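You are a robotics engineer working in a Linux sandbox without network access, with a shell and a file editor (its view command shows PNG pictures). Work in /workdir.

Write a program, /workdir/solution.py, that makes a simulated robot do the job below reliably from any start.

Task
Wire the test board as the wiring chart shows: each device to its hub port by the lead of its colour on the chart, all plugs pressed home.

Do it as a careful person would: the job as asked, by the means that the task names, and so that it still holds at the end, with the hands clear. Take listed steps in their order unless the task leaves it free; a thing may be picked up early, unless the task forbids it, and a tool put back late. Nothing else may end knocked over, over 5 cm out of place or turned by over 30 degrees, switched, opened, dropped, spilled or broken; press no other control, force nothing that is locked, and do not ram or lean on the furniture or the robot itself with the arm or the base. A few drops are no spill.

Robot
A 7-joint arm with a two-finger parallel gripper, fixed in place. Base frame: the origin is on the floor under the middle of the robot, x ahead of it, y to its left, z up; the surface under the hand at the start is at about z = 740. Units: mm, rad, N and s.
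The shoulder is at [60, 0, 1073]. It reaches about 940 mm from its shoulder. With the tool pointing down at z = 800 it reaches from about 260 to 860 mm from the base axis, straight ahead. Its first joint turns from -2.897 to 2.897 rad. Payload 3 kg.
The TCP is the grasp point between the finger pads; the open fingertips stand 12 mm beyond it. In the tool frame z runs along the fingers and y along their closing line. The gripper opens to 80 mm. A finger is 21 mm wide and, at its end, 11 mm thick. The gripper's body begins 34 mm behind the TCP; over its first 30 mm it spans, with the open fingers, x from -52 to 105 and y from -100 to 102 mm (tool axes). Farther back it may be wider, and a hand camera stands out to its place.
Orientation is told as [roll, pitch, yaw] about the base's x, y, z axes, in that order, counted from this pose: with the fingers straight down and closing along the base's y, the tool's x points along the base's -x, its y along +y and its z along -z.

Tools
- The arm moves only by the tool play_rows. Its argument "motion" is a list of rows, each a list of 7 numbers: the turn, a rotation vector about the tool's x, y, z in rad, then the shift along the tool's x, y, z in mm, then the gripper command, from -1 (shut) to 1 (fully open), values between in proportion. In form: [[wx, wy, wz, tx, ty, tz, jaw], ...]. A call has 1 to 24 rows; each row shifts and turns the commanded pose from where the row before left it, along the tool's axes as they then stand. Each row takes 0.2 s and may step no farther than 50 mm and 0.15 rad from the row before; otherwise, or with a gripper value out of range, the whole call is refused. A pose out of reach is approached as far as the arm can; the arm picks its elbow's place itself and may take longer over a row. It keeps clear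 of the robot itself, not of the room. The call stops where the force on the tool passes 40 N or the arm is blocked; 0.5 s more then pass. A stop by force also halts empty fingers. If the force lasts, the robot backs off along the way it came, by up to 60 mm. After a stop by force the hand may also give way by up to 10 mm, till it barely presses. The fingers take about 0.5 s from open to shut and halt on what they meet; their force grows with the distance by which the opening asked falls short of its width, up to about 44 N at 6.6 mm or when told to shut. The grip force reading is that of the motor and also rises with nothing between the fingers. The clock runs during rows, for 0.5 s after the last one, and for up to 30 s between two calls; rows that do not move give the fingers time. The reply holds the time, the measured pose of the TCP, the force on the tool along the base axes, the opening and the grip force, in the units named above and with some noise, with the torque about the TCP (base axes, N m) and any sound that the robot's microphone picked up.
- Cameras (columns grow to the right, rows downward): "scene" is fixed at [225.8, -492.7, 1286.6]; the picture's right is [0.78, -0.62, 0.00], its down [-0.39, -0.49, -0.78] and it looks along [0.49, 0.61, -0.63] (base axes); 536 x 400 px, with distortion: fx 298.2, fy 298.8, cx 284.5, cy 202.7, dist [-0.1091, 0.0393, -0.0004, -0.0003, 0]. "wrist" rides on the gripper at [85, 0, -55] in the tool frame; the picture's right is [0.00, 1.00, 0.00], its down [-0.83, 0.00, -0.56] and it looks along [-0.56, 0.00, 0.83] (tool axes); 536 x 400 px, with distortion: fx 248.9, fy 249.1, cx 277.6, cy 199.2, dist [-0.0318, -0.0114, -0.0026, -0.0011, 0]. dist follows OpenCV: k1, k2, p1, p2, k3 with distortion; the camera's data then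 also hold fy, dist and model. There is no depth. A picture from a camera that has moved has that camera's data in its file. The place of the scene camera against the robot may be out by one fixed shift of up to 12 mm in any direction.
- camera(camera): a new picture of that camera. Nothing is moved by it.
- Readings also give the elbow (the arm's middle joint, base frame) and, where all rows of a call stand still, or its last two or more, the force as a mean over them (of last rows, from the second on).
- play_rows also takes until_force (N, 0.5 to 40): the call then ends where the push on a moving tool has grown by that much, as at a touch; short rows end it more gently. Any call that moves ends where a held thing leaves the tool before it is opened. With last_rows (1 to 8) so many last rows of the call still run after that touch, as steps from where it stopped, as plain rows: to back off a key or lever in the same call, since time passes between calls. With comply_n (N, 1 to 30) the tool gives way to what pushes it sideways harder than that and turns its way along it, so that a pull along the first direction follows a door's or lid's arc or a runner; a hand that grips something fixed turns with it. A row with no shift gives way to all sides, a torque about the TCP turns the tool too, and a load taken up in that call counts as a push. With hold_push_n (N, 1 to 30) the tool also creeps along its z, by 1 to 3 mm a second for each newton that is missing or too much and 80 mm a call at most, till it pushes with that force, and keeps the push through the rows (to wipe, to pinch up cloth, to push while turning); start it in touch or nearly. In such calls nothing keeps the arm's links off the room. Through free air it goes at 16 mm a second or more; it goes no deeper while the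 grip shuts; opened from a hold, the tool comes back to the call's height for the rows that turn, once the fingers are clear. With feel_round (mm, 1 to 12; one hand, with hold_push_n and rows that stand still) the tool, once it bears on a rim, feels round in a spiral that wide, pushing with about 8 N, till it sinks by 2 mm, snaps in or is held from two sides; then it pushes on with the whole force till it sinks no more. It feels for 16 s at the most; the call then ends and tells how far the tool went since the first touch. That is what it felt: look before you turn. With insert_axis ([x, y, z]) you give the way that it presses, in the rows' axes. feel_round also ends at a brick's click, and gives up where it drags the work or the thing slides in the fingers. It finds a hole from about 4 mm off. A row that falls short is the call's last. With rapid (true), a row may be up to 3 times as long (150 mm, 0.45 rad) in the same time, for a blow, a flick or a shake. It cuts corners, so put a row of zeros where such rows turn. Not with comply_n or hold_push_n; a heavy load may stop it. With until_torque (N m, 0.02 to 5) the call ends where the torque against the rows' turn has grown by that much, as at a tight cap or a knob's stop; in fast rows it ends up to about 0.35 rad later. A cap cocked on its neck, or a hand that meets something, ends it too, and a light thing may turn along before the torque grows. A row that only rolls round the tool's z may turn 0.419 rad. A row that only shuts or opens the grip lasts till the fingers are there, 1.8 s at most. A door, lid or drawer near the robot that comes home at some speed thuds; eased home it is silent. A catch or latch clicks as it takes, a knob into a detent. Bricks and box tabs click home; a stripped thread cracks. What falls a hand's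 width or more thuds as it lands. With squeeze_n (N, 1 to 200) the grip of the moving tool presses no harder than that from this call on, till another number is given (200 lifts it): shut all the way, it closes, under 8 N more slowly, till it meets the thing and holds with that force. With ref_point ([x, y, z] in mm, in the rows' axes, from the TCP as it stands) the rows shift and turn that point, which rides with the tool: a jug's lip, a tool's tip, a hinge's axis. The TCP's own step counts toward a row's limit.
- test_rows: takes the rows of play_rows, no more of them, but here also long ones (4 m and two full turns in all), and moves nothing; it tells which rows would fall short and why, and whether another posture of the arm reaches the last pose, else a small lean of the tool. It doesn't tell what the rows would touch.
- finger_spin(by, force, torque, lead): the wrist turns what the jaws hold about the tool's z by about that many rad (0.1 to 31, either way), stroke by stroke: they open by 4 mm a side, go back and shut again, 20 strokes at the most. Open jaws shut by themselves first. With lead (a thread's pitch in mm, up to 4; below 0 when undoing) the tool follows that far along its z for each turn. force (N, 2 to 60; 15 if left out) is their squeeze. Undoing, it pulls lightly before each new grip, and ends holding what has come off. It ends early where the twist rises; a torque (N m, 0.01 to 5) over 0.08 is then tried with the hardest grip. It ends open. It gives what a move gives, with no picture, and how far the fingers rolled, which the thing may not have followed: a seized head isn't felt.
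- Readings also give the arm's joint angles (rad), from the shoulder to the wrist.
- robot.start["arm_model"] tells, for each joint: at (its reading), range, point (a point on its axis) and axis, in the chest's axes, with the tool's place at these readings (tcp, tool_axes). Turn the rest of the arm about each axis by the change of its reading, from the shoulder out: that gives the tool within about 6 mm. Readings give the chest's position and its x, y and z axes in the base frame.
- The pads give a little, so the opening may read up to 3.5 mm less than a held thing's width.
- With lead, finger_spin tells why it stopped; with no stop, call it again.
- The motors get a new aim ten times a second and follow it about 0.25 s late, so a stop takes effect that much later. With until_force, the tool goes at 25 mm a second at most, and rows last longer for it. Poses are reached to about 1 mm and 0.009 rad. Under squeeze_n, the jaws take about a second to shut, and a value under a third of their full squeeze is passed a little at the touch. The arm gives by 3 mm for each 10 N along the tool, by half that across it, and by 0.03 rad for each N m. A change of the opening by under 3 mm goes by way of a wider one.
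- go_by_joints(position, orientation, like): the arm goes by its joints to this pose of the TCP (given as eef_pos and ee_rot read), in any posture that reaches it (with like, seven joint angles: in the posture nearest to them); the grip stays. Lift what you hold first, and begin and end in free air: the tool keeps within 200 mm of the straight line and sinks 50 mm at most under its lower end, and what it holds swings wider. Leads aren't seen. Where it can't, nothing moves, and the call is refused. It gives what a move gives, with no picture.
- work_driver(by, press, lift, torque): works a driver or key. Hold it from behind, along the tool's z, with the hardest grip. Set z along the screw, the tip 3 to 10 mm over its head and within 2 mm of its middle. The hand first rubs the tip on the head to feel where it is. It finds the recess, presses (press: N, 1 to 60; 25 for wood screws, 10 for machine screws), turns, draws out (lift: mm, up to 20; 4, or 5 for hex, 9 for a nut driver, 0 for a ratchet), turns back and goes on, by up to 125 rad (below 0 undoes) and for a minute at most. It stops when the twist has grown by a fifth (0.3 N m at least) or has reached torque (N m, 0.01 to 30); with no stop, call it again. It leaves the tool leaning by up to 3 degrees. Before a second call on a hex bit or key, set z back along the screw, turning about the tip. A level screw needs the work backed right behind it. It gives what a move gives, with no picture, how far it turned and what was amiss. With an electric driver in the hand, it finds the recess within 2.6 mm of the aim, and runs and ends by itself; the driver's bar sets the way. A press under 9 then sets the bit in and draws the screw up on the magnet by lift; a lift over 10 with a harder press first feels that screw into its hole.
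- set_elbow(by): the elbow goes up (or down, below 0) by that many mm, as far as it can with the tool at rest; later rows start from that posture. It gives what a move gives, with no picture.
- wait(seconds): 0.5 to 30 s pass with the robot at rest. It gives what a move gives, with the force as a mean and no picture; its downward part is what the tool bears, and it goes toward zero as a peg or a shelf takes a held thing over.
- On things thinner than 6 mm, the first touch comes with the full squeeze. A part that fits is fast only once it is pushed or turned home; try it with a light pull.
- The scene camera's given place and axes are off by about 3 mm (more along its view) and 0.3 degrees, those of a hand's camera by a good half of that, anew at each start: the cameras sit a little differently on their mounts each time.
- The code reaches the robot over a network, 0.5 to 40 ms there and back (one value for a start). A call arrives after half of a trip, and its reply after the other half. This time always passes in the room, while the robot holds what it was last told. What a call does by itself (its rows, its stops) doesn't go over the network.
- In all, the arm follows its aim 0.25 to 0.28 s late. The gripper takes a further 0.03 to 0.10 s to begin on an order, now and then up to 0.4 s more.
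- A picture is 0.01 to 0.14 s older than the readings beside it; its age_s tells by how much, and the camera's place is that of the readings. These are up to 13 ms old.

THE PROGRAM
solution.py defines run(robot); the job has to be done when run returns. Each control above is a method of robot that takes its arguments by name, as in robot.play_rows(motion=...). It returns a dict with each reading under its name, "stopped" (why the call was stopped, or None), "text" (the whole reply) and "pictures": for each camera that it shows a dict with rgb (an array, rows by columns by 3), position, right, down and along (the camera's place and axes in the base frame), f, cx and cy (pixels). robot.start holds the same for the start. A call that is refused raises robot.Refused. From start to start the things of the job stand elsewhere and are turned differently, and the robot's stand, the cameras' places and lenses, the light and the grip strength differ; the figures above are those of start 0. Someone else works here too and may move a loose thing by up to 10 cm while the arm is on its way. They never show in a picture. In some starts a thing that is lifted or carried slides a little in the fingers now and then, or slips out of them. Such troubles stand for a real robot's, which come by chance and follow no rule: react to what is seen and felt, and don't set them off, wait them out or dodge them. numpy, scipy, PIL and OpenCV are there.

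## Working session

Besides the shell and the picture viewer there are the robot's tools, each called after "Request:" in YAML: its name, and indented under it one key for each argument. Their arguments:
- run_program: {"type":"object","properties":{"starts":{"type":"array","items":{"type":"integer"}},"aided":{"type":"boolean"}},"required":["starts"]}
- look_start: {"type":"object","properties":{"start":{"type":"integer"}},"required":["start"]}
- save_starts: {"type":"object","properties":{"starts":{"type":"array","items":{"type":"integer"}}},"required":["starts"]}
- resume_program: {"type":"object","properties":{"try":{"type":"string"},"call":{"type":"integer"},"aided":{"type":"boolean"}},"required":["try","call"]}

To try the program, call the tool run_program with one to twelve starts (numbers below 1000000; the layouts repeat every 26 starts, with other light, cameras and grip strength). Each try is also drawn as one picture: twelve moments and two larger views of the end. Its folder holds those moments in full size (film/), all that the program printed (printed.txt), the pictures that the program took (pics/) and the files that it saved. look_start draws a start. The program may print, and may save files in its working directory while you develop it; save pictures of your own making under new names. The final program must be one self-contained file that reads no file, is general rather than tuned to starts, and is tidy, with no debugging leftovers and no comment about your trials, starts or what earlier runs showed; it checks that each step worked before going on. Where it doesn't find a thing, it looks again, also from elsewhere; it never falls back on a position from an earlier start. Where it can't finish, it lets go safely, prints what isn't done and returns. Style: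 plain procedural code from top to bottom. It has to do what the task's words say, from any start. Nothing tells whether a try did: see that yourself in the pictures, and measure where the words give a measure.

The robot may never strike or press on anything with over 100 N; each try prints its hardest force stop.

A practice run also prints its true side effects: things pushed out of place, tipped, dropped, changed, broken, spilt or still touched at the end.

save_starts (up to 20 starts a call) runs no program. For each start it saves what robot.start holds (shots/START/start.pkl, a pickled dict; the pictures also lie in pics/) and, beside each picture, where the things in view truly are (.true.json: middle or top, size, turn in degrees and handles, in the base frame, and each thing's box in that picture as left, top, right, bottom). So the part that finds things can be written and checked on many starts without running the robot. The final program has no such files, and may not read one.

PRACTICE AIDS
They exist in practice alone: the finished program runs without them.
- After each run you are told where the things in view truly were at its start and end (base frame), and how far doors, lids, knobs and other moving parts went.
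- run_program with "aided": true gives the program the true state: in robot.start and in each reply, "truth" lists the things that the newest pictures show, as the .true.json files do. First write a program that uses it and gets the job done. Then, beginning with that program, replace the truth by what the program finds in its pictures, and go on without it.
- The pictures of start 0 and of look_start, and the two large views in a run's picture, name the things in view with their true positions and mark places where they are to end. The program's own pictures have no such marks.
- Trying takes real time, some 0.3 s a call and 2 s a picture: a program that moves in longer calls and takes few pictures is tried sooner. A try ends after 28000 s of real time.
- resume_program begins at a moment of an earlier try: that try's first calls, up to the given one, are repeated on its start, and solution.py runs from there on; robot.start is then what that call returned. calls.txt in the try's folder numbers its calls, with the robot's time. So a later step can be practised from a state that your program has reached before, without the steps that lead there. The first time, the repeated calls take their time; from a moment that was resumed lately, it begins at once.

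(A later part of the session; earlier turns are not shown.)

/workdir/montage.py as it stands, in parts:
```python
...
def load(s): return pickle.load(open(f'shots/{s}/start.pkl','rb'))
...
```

Request:
resume_program:
  try: "004_start3"
  call: 42
  aided: true

```text
start 3: the program ran to its end; ended at 194 s after 131 calls; force stops 0; side effects: red lead b is still touched; picture: runs/010_start3/film.png
truly, at the start (base frame, mm): red lead middle [347.0, 492.0, 743.0]; red plug middle [204.0, 637.0, 747.0], turned 45.0 degrees; red plug middle [492.0, 348.0, 747.0], turned 45.0 degrees; yellow lead middle [445.0, 503.0, 743.0]; yellow plug middle [301.0, 647.0, 747.0], turned 45.0 degrees; yellow plug middle [588.0, 358.0, 747.0], turned 45.0 degrees; white lead middle [292.0, 445.0, 743.0]; white plug middle [152.0, 593.0, 747.0], turned 43.0 degrees; white plug middle [432.0, 297.0, 747.0], turned 43.0 degrees; blue lead middle [313.0, 580.0, 743.0]; blue plug middle [176.0, 732.0, 747.0], turned 42.0 degrees; blue plug middle [449.0, 429.0, 747.0], turned 42.0 degrees
truly, at the end (base frame, mm): red lead middle [363.0, 697.0, 799.0]; red plug middle [205.0, 633.0, 747.0], turned 129.0 degrees; red plug middle [450.0, 635.0, 810.0], turned -108.0 degrees; yellow lead middle [445.0, 503.0, 743.0]; yellow plug middle [301.0, 647.0, 747.0], turned 45.0 degrees; yellow plug middle [588.0, 358.0, 747.0], turned 45.0 degrees; white lead middle [292.0, 445.0, 743.0]; white plug middle [152.0, 593.0, 747.0], turned 43.0 degrees; blue lead middle [312.0, 580.0, 743.0]; blue plug middle [176.0, 732.0, 747.0], turned 42.0 degrees; wiring chart middle [637.0, 788.0, 873.0], turned -32.0 degrees; suction cup middle [151.0, 803.0, 753.0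], turned 45.0 degrees; buffer sleeve middle [71.0, 742.0, 752.0], turned 45.0 degrees; suction cup middle [107.0, 848.0, 753.0], turned 45.0 degrees; insulating tape middle [478.0, 1057.0, 749.0], turned -45.0 degrees; buffer sleeve middle [28.0, 785.0, 752.0], turned 45.0 degrees
(0, 0, 0, 0) e=0.2,-0.1 snap=True depth=-10.5 F=-1,-8,20 ([451.0, 638.0, 792.0], 0) pull -9.12 inhand [-7.4 -0.5  6. ] 1
(0, 2, 0, 0) e=-0.2,0.5 snap=False depth=-2.0 F=3,-8,32 ([452.0, 641.0, 801.0], 1) pull -0.37 inhand [-6.8 -0.1  6.4] 4
(0, 3, 0, 0) e=-0.1,-0.9 snap=True depth=-10.1 F=1,-6,16 ([452.0, 639.0, 793.0], 4) pull -10.96 inhand [-6.7  0.4  6.1] 5
(0, -3, 0, 0) e=0.2,0.2 snap=False depth=-2.0 F=2,-4,31 ([449.0, 638.0, 801.0], 8) pull -0.26 inhand [-6.8 -0.3  6. ] 9
(3, 0, 0, 0) e=-0.1,0.1 snap=False depth=-3.1 F=2,-5,30 ([454.0, 638.0, 801.0], 13) pull -0.26 inhand [-6.1 -0.   5.1] 14
(0, 4.5, 0, 0) e=-0.2,-0.6 snap=False depth=-7.1 F=2,-4,22 ([454.0, 642.0, 796.0], 13) pull -4.01 inhand [-6.7  0.3  4.8] 13
(0, 0, 5, 0) e=0.6,0.9 snap=False depth=-2.3 F=4,-5,33 ([449.0, 636.0, 801.0], 7) pull -0.58 inhand [-7.3 -0.2  5.2] 9
(0, 0, -5, 0) e=-0.1,0.7 snap=False depth=-4.1 F=2,-2,28 ([454.0, 642.0, 799.0], 22) pull -0.34 inhand [-6.3  0.2  4.6] 24
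(0, 0, 10, 0) e=-0.2,-0.1 snap=False depth=-2.2 F=4,-7,33 ([446.0, 635.0, 801.0], 8) pull -0.21 inhand [-6.5 -0.3  4.6] 10
(0, 0, -10, 0) e=-0.2,0.1 snap=False depth=-6.4 F=1,-1,23 ([454.0, 643.0, 798.0], 33) pull -0.35 inhand [-7.   0.1  4.3] 34
(0, 0, 0, 5) e=0.3,-0.3 snap=False depth=-5.5 F=2,-2,26 ([451.0, 637.0, 799.0], 27) pull -0.27 inhand [-6.3 -0.   3.5] 28
```

```bash
cd /workdir && ls && cat base.py dbg.py cam.py kin.py p_board.py
```

```text
base.py
cam.py
dbg.py
e1.py
e2.py
e3.py
e4.py
e5.py
e6.py
kin.py
montage.py
p_board.py
pics
runs
shots
show.py
showtag.py
solution.py
start0
v
import numpy as np, cv2, pickle
from scipy.spatial.transform import Rotation as Rot
R0=np.diag([-1.,1.,-1.])
def rot_of(r): return Rot.from_euler('xyz',r['ee_rot']).as_matrix()@R0
def rpy_of(R): return Rot.from_matrix(R@R0).as_euler('xyz').tolist()
def Rz(a): return Rot.from_euler('z',a).as_matrix()
def Ry(a): return Rot.from_euler('y',a).as_matrix()
def tool(yaw,lean):
    # lean>0: the camera side goes up
    return Rz(np.radians(yaw))@Ry(np.radians(lean))@R0
S={}
def note(r):
    S['r']=r; S['p']=np.array(r['eef_pos']); S['R']=rot_of(r); return r
def rows_to(p0,Ra,p1,Rb,jaw,step=45,turn=0.14):
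    w=Rot.from_matrix(Ra.T@Rb).as_rotvec()
    n=int(max(1,np.ceil(np.linalg.norm(p1-p0)/step),np.ceil(np.linalg.norm(w)/turn)))
    rows=[];R=Ra
    for i in range(n):
        rows.append([*(w/n),*(R.T@(p1-p0)/n),jaw]); R=R@Rot.from_rotvec(w/n).as_matrix()
    return [[float(v) for v in r] for r in rows]
def move(robot,p,R,jaw,step=45,turn=0.14,**kw):
    rows=rows_to(S['p'],S['R'],np.array(p,float),R,jaw,step,turn)
    for i in range(0,len(rows),24):
        r=note(robot.play_rows(motion=rows[i:i+24],**kw))
        if r['stopped']: break
    open('moves.txt','a').write(str(('move',np.round(p,1).tolist(),r['eef_pos'],np.round(Rot.from_matrix(S['R'].T@R).as_rotvec(),3).tolist(),r['joint angles'],r['stopped']))+'\n')
    return r
LOG=[]
def snap(robot,cam='wrist',tag=''):
    r=robot.camera(camera=cam)
    pic=r['pictures'][cam]
    LOG.append(dict(tag=tag,cam=cam,pic=pic,p=S['p'],R=S['R'],truth=r.get('truth'),opening=S['r']['opening']))
    pickle.dump(LOG,open('log.pkl','wb'))
    return pic
def step(robot,d,jaw=-1,n=1,still=2,**kw):
    t=S['R'].T@np.array(d,float)/n
    r=note(robot.play_rows(motion=[[0,0,0,*map(float,t),jaw]]*n+[[0,0,0,0,0,0,jaw]]*still,**kw))
    extra=[l for l in r['text'].split('\n') if not any(l.startswith(k) for k in ('clock','eef','ee_','ft_','mean','torque','opening','gripper_f','joint','elbow','chest'))]
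    print(np.round(d,1),r['eef_pos'],'F',r.get('mean force',r['ft_force']),'T',r['torque'],r['opening'],extra)
    return r
def tp(name): print([(t['centre'],t['yaw'],t['tilt']) for t in LOG[-1]['truth'] if t['name']==name+' plug'])
import numpy as np, cv2
def KD(pic): return np.array([[pic['f'],0,pic['cx']],[0,pic['fy'],pic['cy']],[0,0,1.]]),np.array(pic['dist'],float)
def axes(pic): return np.array([pic['right'],pic['down'],pic['along']],float)
def project(pic,P):
    P=np.asarray(P,float); q=(P-pic['position'])@axes(pic).T
    z=np.maximum(q[...,2],1e-3); x=q[...,0]/z; y=q[...,1]/z; k1,k2,p1,p2,k3=pic['dist']; r2=np.minimum(x*x+y*y,3.0)
    g=1+k1*r2+k2*r2*r2+k3*r2**3
    xd=x*g+2*p1*x*y+p2*(r2+2*x*x); yd=y*g+p1*(r2+2*y*y)+2*p2*x*y
    return np.stack([pic['f']*xd+pic['cx'],pic['fy']*yd+pic['cy']],-1)
def ray(pic,uv):
    K,D=KD(pic); uv=np.asarray(uv,float)
    n=cv2.undistortPointsIter(uv.reshape(-1,1,2),K,D,None,None,(3,30,1e-9)).reshape(-1,2)
    d=np.c_[n,np.ones(len(n))]@axes(pic); d/=np.linalg.norm(d,axis=1)[:,None]
    return d.reshape(uv.shape[:-1]+(3,))
def tri(obs):
    A=np.zeros((3,3));b=np.zeros(3)
    for pic,uv in obs:
        d=ray(pic,uv); M=np.eye(3)-np.outer(d,d); A+=M; b+=M@pic['position']
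    P=np.linalg.solve(A,b)
    return P,[np.round(project(p,P)-uv,1).tolist() for p,uv in obs]
def ortho(pic,o,eu,ev,nu,nv,res):
    u,v=np.meshgrid(np.arange(nu)*res,np.arange(nv)*res)
    P=np.asarray(o)+u[...,None]*np.asarray(eu)+v[...,None]*np.asarray(ev)
    uv=project(pic,P).astype(np.float32)
    return cv2.remap(pic['rgb'],uv[...,0],uv[...,1],cv2.INTER_CUBIC)
import numpy as np
from scipy.spatial.transform import Rotation as Rot
ARM={}
def set_arm(start):
    m=start['arm_model']
    ARM.update(at=np.array(m['at']),lim=np.array(m['range']),pt=np.array(m['point'])+start['chest position'],ax=np.array(m['axis']),
               tcp=np.array(m['tcp'])+start['chest position'],R=np.array(m['tool_axes']).T)
    ARM['ax']/=np.linalg.norm(ARM['ax'],axis=1)[:,None]
def fk(q):
    R=np.eye(3);t=np.zeros(3);pts=[];axs=[]
    Rs=Rot.from_rotvec(ARM['ax']*(np.asarray(q)-ARM['at'])[:,None]).as_matrix()
    for p,a,Ri in zip(ARM['pt'],ARM['ax'],Rs):
        pts.append(R@p+t);axs.append(R@a)
        t=t+R@(p-Ri@p);R=R@Ri
    return R@ARM['tcp']+t,R@ARM['R'],np.array(pts),np.array(axs)
def ik(p,R,q0,margin=0.05,pull=None,iters=80):
    q=np.array(q0,float);lo=ARM['lim'][:,0]+margin;hi=ARM['lim'][:,1]-margin
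    for i in range(iters):
        pc,Rc,pts,axs=fk(q)
        e=np.r_[(p-pc)/300,Rot.from_matrix(R@Rc.T).as_rotvec()]
        if np.abs(e).max()<5e-4: return q
        J=np.vstack([np.cross(axs,pc-pts).T/300,axs.T])
        for _ in range(3):
            dq=J.T@np.linalg.solve(J@J.T+2e-3*np.eye(6),e)
            st=((q<=lo)&(dq<0))|((q>=hi)&(dq>0))
            if not st.any(): break
            J[:,st]=0
        q=np.clip(q+dq*min(1,0.4/max(np.abs(dq).max(),1e-9)),lo,hi)
    return None
from cam import *
UP=np.array([0,0,1.])
def correlate(g,t,floor=8.0):
    t=((t-t.mean())/t.std()).astype(np.float32); h,w=t.shape
    g=g-g.mean()
    box=lambda a: cv2.boxFilter(a,-1,(w,h),anchor=(0,0))[:a.shape[0]-h+1,:a.shape[1]-w+1]
    var=box(g*g)-box(g)**2
    return cv2.matchTemplate(g,t/t.size,cv2.TM_CCORR)/np.sqrt(np.maximum(var,0)+floor**2)
def hub_template(res):
    u,v=np.meshgrid(np.arange(-88,88.1,res),np.arange(16,-28.1,-res))
    t=np.zeros(u.shape,np.float32)
    for c in (-69,-23,23,69):
        r=np.hypot(u-c,v); t[r<9.5]=1; t[r<5.5]=0.35; t[(abs(u-c)<5)&(abs(v+22)<8)]=0.6
    return cv2.GaussianBlur(t,(0,0),0.9)
def find_hub(pic):
    res=2.0; t=hub_template(res); best=(-1,)
    mid=pic['position']+pic['along']*(776-pic['position'][2])/pic['along'][2]
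    az=np.arctan2(mid[1],mid[0])
    top=ortho(pic,mid+[-500,500,0],[1,0,0],[0,-1,0],501,501,res).astype(np.float32).mean(2)
    for a in az+np.radians(np.arange(-75,76,2.5)):
        ev=np.array([np.cos(a),np.sin(a),0]); eu=np.cross(ev,UP)
        g=cv2.warpAffine(top,cv2.getRotationMatrix2D((250,250),90-np.degrees(a),1),(501,501))
        _,s,_,(x,y)=cv2.minMaxLoc(correlate(g,t))
        if s>best[0]: best=(s,mid+(x*res+88-500)*eu-(y*res+16-500)*ev,a)
    return best
```

```bash
cd /workdir && cat e4.py e5.py e6.py show.py showtag.py; ls runs; cat shots/3/pics/000_scene.true.json | head -150
```

```text
BO=np.array([466.5,623.1,776.]); EU=np.array([.7055,-.7087,0]); EV=np.array([.7087,.7055,0]); UP=np.array([0,0,1.])
SOCK={'STOP':(-221,-6),'GATE':(-141,-6),1:(-69,0),2:(-23,0),3:(23,0),4:(69,0),'VALVE':(141,-6),'LAMP':(221,-6)}
def B(u,v,z): p=BO+u*EU+v*EV; p[2]=z; return p
def uv(p): return np.round([(p-BO)@EU,(p-BO)@EV,p[2]])
def survey(robot,tag):
    T={}
    move(robot,[*S['p'][:2],max(S['p'][2],930)],S['R'],1)
    move(robot,B(0,-120,1080),tool(45,15),1)
    snap(robot,tag=tag); 
    for t in LOG[-1]['truth']: T[t['name'],tuple(t['centre'])]=t
    snap(robot,'scene',tag=tag)
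    for t in LOG[-1]['truth']: T[t['name'],tuple(t['centre'])]=t
    return list(T.values())
def loose(T,col):
    lead=[t for t in T if t['name']==col+' lead'][0]; out=[]
    for t in T:
        if t['name']==col+' plug' and t['tilt']>30:
            c=np.array(t['centre']); a=np.radians(t['yaw']-90); d=np.array([np.cos(a),np.sin(a),0])
            k=min(np.array(lead['corners']),key=lambda k:np.linalg.norm(k-c))
            if (c-k)@d<0: d=-d
            out.append((c,d)); print(col,uv(c),'dir',np.degrees(np.arctan2(d@EV,d@EU)).round(),t['tilt'])
    return sorted(out,key=lambda x:x[0]@EU)
def az(d):
    a=np.degrees(np.arctan2(d[1],d[0]))+180
    return (a+90)%360-90
def swing(robot,p,yaw,lean,jaw):
    y0=S.get('yaw',45)
    if abs(yaw-y0)>100: move(robot,(S['p']+p)/2,tool((yaw+y0)/2,10),jaw)
    move(robot,p,tool(yaw,lean),jaw); S['yaw']=yaw
def pick(robot,c,d,lean):
    g=c-4*d; g[2]=740+12*np.cos(np.radians(lean))+10.5*np.sin(np.radians(lean))+0.7
    swing(robot,g+[0,0,170],az(d),lean,-0.2); R=tool(az(d),lean)
    move(robot,g+[0,0,40],R,-0.2); snap(robot,tag='above')
    move(robot,g+[0,0,3],R,-0.2,step=15); move(robot,g,R,-0.2)
    note(robot.play_rows(motion=[[0,0,0,0,0,0,-1]]*2)); print('opening',S['r']['opening'])
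    return S['R'].T@(c+[0,0,.4]+26*d-S['p']),S['R'].T@d
def relocate(robot,c,d,c2):
    pick(robot,c,d,0); p=S['p'].copy()
    move(robot,p+[0,0,30],S['R'],-1); move(robot,p+c2-c+[0,0,30],S['R'],-1); move(robot,p+c2-c,S['R'],-1,step=15)
    step(robot,[0,0,0],jaw=-0.2); move(robot,S['p']+[0,0,80],S['R'],-0.2)
def insert(robot,held,name):
    tip,ax=held; hole=B(*SOCK[name],776)
    R=tool(45,-42); R=Rot.align_vectors([-UP],[R@ax])[0].as_matrix()@R
    move(robot,S['p']+[0,0,70],S['R'],-1)
    S['yaw']=45
    g=hole-R@tip
    move(robot,g-70*EV+[0,0,70],R,-1); snap(robot,tag='front '+str(name))
    move(robot,g+[0,0,35],R,-1); snap(robot,tag='over '+str(name))
    move(robot,g+[0,0,4],R,-1);move(robot,g+[0,0,3],R,-1)
    r=step(robot,[0,0,-28],n=10)
    if 'snap' not in r['text']: print('NO SNAP')
    step(robot,[0,0,10],n=2)
    step(robot,[0,0,0],jaw=-0.35)
    move(robot,S['p']-70*S['R'][:,2],S['R'],-0.35); snap(robot,tag='back')
def run(robot):
    note(robot.start)
    T=survey(robot,'start')
    for col,first,second,end in [('yellow','GATE',3,0),('blue','LAMP',4,-1),('red','STOP',2,0),('white','VALVE',1,-1)]:
        for name in (first,second):
            c,d=loose(T,col)[end]
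            if uv(c)[1]>-140 and abs(d@EU)>.7:
                relocate(robot,c,d,c-(uv(c)[1]+175)*EV); T=survey(robot,'moved'); c,d=loose(T,col)[end]
            insert(robot,pick(robot,c,d,48),name)
            T=survey(robot,f'{col} {name}')
def run(robot):
    note(robot.start)
    a=np.clip(np.arctan2(S['p'][1],S['p'][0]),-3,3)
    move(robot,[*S['p'][:2],1100],S['R'],1)
    for a in (45,):
        move(robot,[520*np.cos(np.radians(a)),520*np.sin(np.radians(a)),1100],tool(a,5),1)
        s,BO,ang=find_hub(snap(robot,tag='find'))
    LOG[-1]['hub']=(s,BO,ang)
    EV=np.array([np.cos(ang),np.sin(ang),0]); EU=np.cross(EV,UP); yaw=np.degrees(ang)
    def B(u,v,z): p=BO+u*EU+v*EV; p[2]=z; return p
    def view(cam,R,tag):
        move(robot,cam-R@np.array([85,0,-55.]),R,1); snap(robot,tag=tag)
    view(B(0,-190,1030),tool(yaw,-22),'chart')
    view(B(-170,-150,1030),tool(yaw,18),'s0')
    view(B(0,-260,1030),tool(yaw,5),'s1')
    view(B(170,-150,1030),tool(yaw,18),'s2')
    view(B(0,-90,1030),tool(yaw,25),'s3')
    view(B(130,-120,990),tool(yaw+90,20),'right')
    view(B(0,-150,1030),tool(yaw,0),'mid')
    view(B(-130,-120,990),tool(yaw-90,20),'left')
    view(B(0,-150,1000),tool(yaw,-20),'mid2')
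    view(B(-90,-120,850),tool(yaw,-40),'low0')
    view(B(90,-120,850),tool(yaw,-40),'low1')
import io,contextlib
def q(*a,**k):
    with contextlib.redirect_stdout(open('steps.txt','a')): return step(*a,**k)
def run(robot):
    r=note(robot.play_rows(motion=[[0,0,0,0,0,0,-1]]*2))
    EU=np.array([.7055,-.7087,0]); EV=np.array([.7087,.7055,0]); UP=np.array([0,0,1.])
    R=tool(45,-42); hole=np.array([450.3,639.0,776]); tip=R.T@np.array([6.5,7.0,-26.5])
    for du,dv,tv,tu in [(0,0,0,0),(0,2,0,0),(0,3,0,0),(0,-3,0,0),(3,0,0,0),(0,4.5,0,0),(0,0,5,0),(0,0,-5,0),(0,0,10,0),(0,0,-10,0),(0,0,0,5)]:
        Rt=Rot.from_rotvec(np.radians(tv)*EU+np.radians(tu)*EV).as_matrix()@R
        g=hole+du*EU+dv*EV-Rt@tip
        for k in range(3):
            move(robot,g+[0,0,4],Rt,-1)
            e=S['p']-g
            if np.hypot(*e[:2])<0.5: break
        r=q(robot,[0,0,-26],n=9)
        sn='snap' in r['text']
        snap(robot); tr=[(t['centre'],t['tilt']) for t in LOG[-1]['truth'] if t['name']=='red plug'][-1]
        F=np.array(r['mean force']); fmin=0
        out=f"{(du,dv,tv,tu)} e={e@EU:.1f},{e@EV:.1f} snap={sn} depth={(S['p']-g)[2]:.1f} F={F@EU:.0f},{F@EV:.0f},{F[2]:.0f} {tr}"
        for k in range(16):
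            r=q(robot,[0,0,4],n=2); fmin=min(fmin,r['mean force'][2])
            if (S['p']-g)[2]>3: break
        snap(robot); tr=[t for t in LOG[-1]['truth'] if t['name']=='red plug'][-1]
        print(out,'pull',fmin,'inhand',np.round(S['R'].T@(np.array(tr['centre'])-S['p']),1),tr['tilt'])
import pickle,cv2,numpy as np,sys
def mont(ims,cols,out,scale=1):
    ims=[cv2.resize(i,None,fx=scale,fy=scale,interpolation=cv2.INTER_CUBIC) if scale!=1 else i for i in ims]
    h=max(i.shape[0] for i in ims); w=max(i.shape[1] for i in ims)
    ims=[np.pad(i,((0,h-i.shape[0]),(0,w-i.shape[1]),(0,0))) for i in ims]
    while len(ims)%cols: ims.append(np.zeros_like(ims[0]))
    cv2.imwrite(out,np.vstack([np.hstack(ims[i:i+cols]) for i in range(0,len(ims),cols)]))
if __name__=='__main__':
    L=pickle.load(open(sys.argv[1]+'/log.pkl','rb'))
    idx=eval(sys.argv[2]) if len(sys.argv)>2 else range(len(L))
    cols=int(sys.argv[3]) if len(sys.argv)>3 else 3
    sc=float(sys.argv[4]) if len(sys.argv)>4 else 1
    ims=[]
    for i in idx:
        im=L[i]['pic']['rgb'][:,:,::-1].copy(); cv2.putText(im,f"{i} {L[i]['tag']}",(5,16),0,0.5,(0,0,255),1); ims.append(im)
    mont(ims,cols,'v/a.png',sc); print(len(L))
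import pickle,cv2,numpy as np,sys,re
from show import mont
L=pickle.load(open(sys.argv[1]+'/log.pkl','rb'))
ims=[]
for i,l in enumerate(L):
    if re.search(sys.argv[2],l['cam']+' '+l['tag']):
        im=l['pic']['rgb'][:,:,::-1].copy(); cv2.putText(im,f"{i} {l['tag']}",(5,16),0,0.5,(0,0,255),1); ims.append(im)
print(len(ims))
a=int(sys.argv[4]) if len(sys.argv)>4 else 0
cols=int(sys.argv[3]) if len(sys.argv)>3 else 3
mont(ims[a:a+cols*cols],cols,'v/a.png',3/cols if cols!=3 else 1)
003_start3
004_start3
005_start3
006_start3
007_start3
008_start0
008_start1
008_start10
008_start2
008_start4
008_start5
008_start6
008_start7
008_start8
008_start9
009_start0
009_start10
009_start13
009_start16
009_start17
009_start2
009_start4
009_start6
009_start7
010_start3
{"time_s": 0.0, "things": [{"name": "red lead", "centre": [347.0, 492.0, 743.0], "corners": [[220.0, 620.0, 747.0], [220.0, 620.0, 747.0], [475.0, 365.0, 747.0], [475.0, 365.0, 747.0]], "top_z": 747.0, "box": [299, 224, 374, 298]}, {"name": "red plug", "centre": [204.0, 637.0, 747.0], "size": [15.0, 15.0, 52.0], "yaw": 45.0, "tilt": 90, "foot_top_z": [737.0, 757.0], "box": [285, 298, 300, 312]}, {"name": "red plug", "centre": [492.0, 348.0, 747.0], "size": [15.0, 15.0, 52.0], "yaw": 45.0, "tilt": 90, "foot_top_z": [737.0, 757.0], "box": [373, 214, 383, 224]}, {"name": "yellow lead", "centre": [445.0, 503.0, 743.0], "corners": [[317.0, 630.0, 747.0], [317.0, 630.0, 747.0], [572.0, 375.0, 747.0], [572.0, 375.0, 747.0]], "top_z": 747.0, "box": [296, 200, 367, 266]}, {"name": "yellow plug", "centre": [301.0, 647.0, 747.0], "size": [15.0, 15.0, 52.0], "yaw": 45.0, "tilt": 90, "foot_top_z": [737.0, 757.0], "box": [284, 265, 296, 277]}, {"name": "yellow plug", "centre": [588.0, 358.0, 747.0], "size": [15.0, 15.0, 52.0], "yaw":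 45.0, "tilt": 90, "foot_top_z": [737.0, 757.0], "box": [366, 193, 375, 201]}, {"name": "white lead", "centre": [292.0, 445.0, 743.0], "corners": [[168.0, 576.0, 747.0], [168.0, 576.0, 747.0], [416.0, 314.0, 747.0], [416.0, 314.0, 747.0]], "top_z": 747.0, "box": [315, 239, 392, 318]}, {"name": "white plug", "centre": [152.0, 593.0, 747.0], "size": [15.0, 15.0, 52.0], "yaw": 43.0, "tilt": 90, "foot_top_z": [737.0, 757.0], "box": [300, 317, 316, 333]}, {"name": "white plug", "centre": [432.0, 297.0, 747.0], "size": [15.0, 15.0, 52.0], "yaw": 43.0, "tilt": 90, "foot_top_z": [737.0, 757.0], "box": [391, 230, 401, 240]}, {"name": "blue lead", "centre": [313.0, 580.0, 743.0], "corners": [[192.0, 714.0, 747.0], [433.0, 447.0, 747.0], [433.0, 447.0, 747.0], [192.0, 714.0, 747.0]], "top_z": 747.0, "box": [264, 234, 352, 308]}, {"name": "blue plug", "centre": [176.0, 732.0, 747.0], "size": [15.0, 15.0, 52.0], "yaw": 42.0, "tilt": 90, "foot_top_z": [737.0, 757.0], "box": [249, 306, 266, 320]}, {"name": "blue plug", "centre": [449.0, 429.0, 747.0], "size": [15.0, 15.0, 52.0], "yaw": 42.0, "tilt": 90, "foot_top_z": [737.0, 757.0], "box": [351, 225, 362, 235]}]}
```

```bash
cd /workdir && python3 show.py runs/009_start0 "range(12)" 3 1 && cp v/a.png v/b.png && python3 show.py runs/009_start13 "range(12)" 3 1
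```

```text
12
12
```

View /workdir/v/b.png

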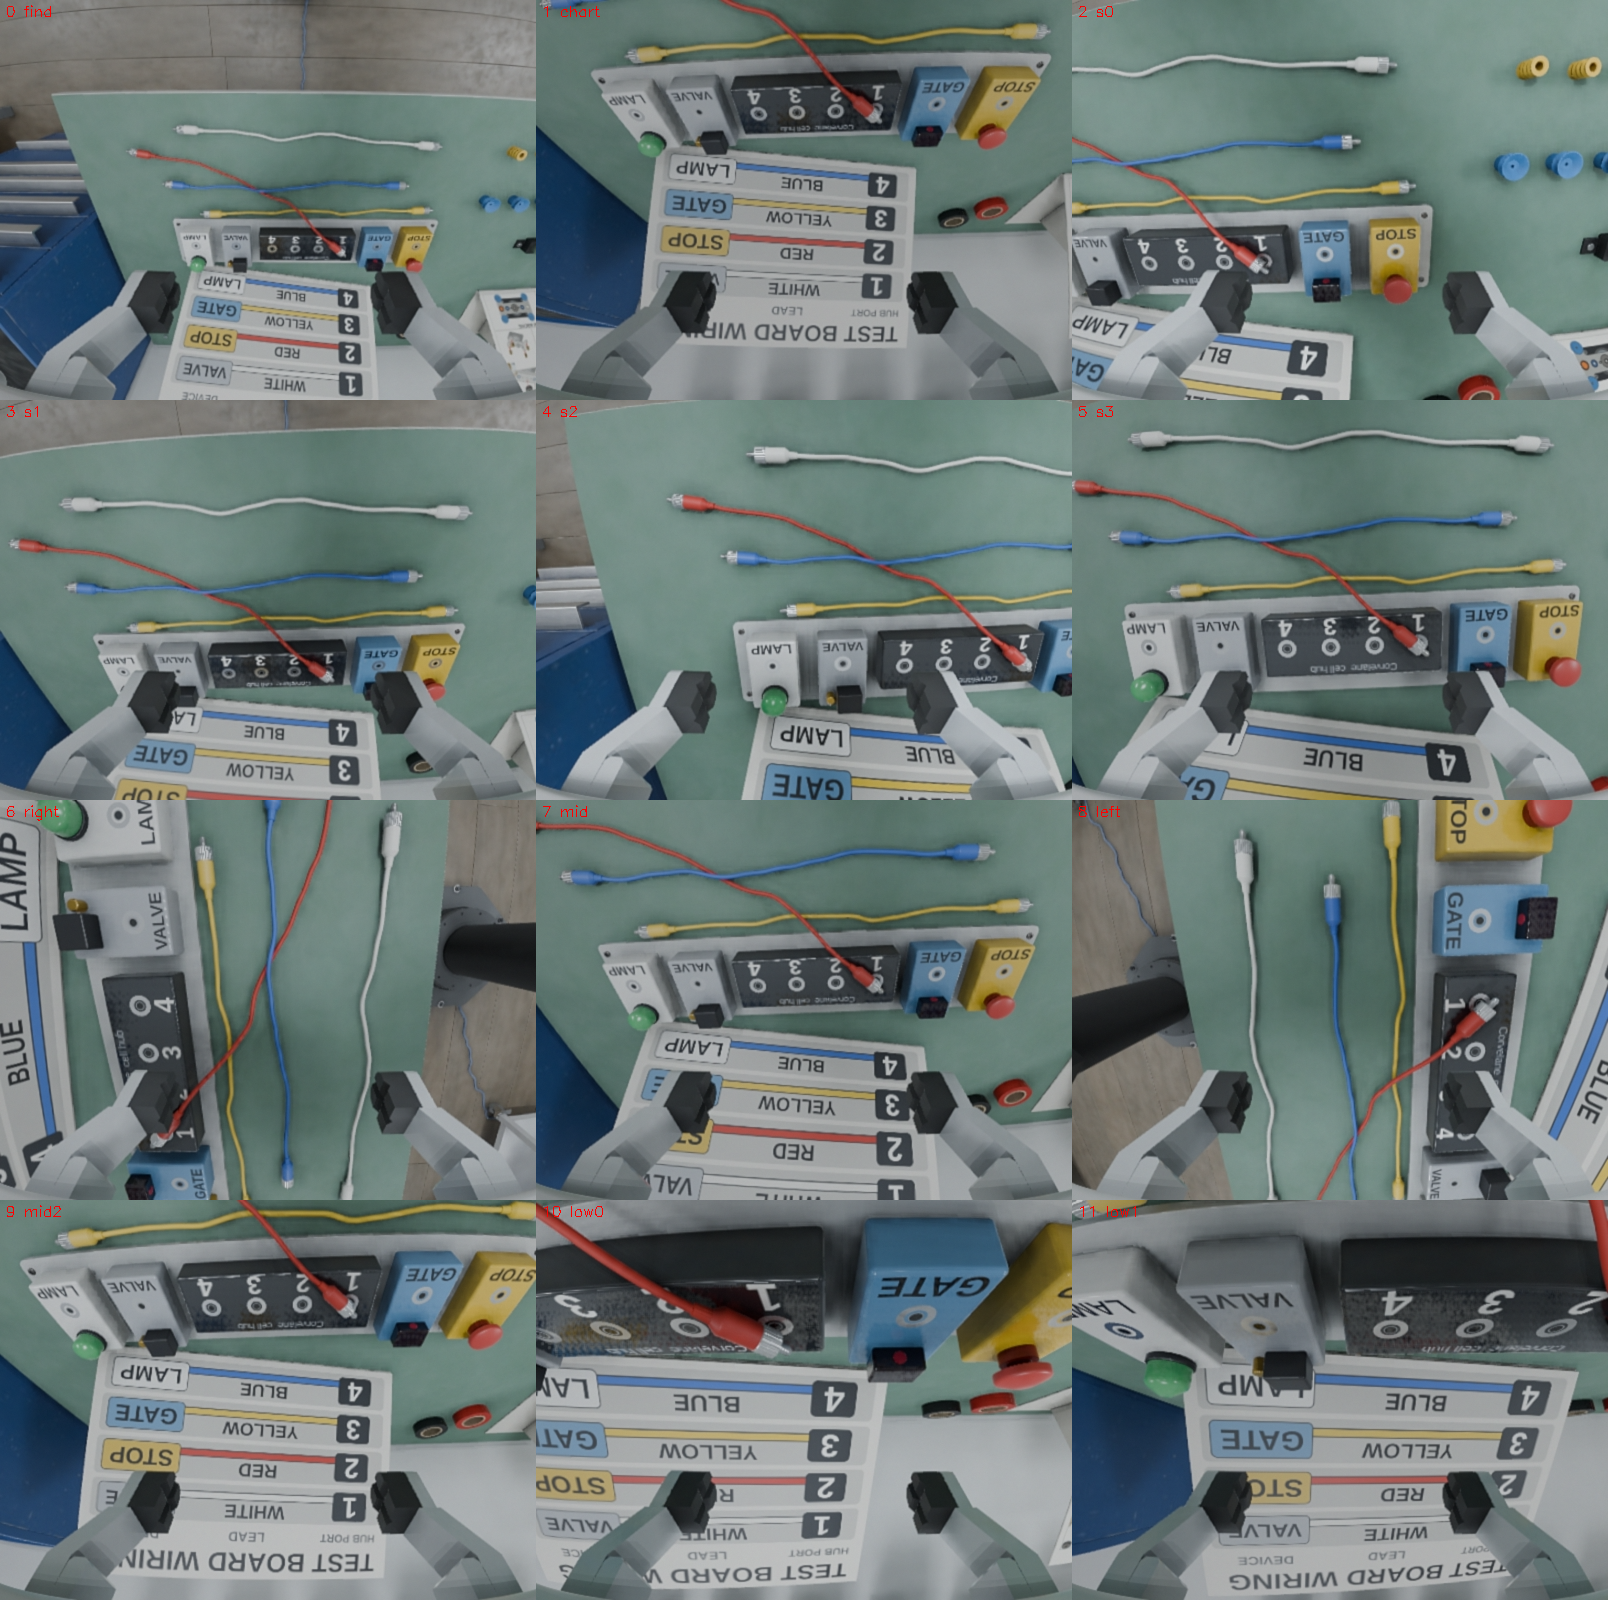

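```bash
cd /workdir && python3 showtag.py runs/007_start3 "^wrist (start|moved|yellow|blue|red|white)" 3 0 && cp v/a.png v/b.png; python3 showtag.py runs/007_start3 "^wrist (over|front|above)" 3 0; python3 - <<'E'
import pickle
L=pickle.load(open('runs/007_start3/log.pkl','rb'))
print([(i,l['cam'][0],l['tag']) for i,l in enumerate(L)])
E
```

```text
12
27
[(0, 'w', 'start'), (1, 's', 'start'), (2, 'w', 'above'), (3, 'w', 'moved'), (4, 's', 'moved'), (5, 'w', 'above'), (6, 'w', 'front GATE'), (7, 'w', 'over GATE'), (8, 'w', 'back'), (9, 'w', 'yellow GATE'), (10, 's', 'yellow GATE'), (11, 'w', 'above'), (12, 'w', 'moved'), (13, 's', 'moved'), (14, 'w', 'above'), (15, 'w', 'front 3'), (16, 'w', 'over 3'), (17, 'w', 'back'), (18, 'w', 'yellow 3'), (19, 's', 'yellow 3'), (20, 'w', 'above'), (21, 'w', 'front LAMP'), (22, 'w', 'over LAMP'), (23, 'w', 'back'), (24, 'w', 'blue LAMP'), (25, 's', 'blue LAMP'), (26, 'w', 'above'), (27, 'w', 'moved'), (28, 's', 'moved'), (29, 'w', 'above'), (30, 'w', 'front 4'), (31, 'w', 'over 4'), (32, 'w', 'back'), (33, 'w', 'blue 4'), (34, 's', 'blue 4'), (35, 'w', 'above'), (36, 'w', 'front STOP'), (37, 'w', 'over STOP'), (38, 'w', 'back'), (39, 'w', 'red STOP'), (40, 's', 'red STOP'), (41, 'w', 'above'), (42, 'w', 'front 2'), (43, 'w', 'over 2'), (44, 'w', 'back'), (45, 'w', 'red 2'), (46, 's', 'red 2'), (47, 'w', 'above'), (48, 'w', 'front VALVE'), (49, 'w', 'over VALVE'), (50, 'w', 'back'), (51, 'w', 'white VALVE'), (52, 's', 'white VALVE'), (53, 'w', 'above'), (54, 'w', 'front 1'), (55, 'w', 'over 1'), (56, 'w', 'back'), (57, 'w', 'white 1'), (58, 's', 'white 1')]
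```

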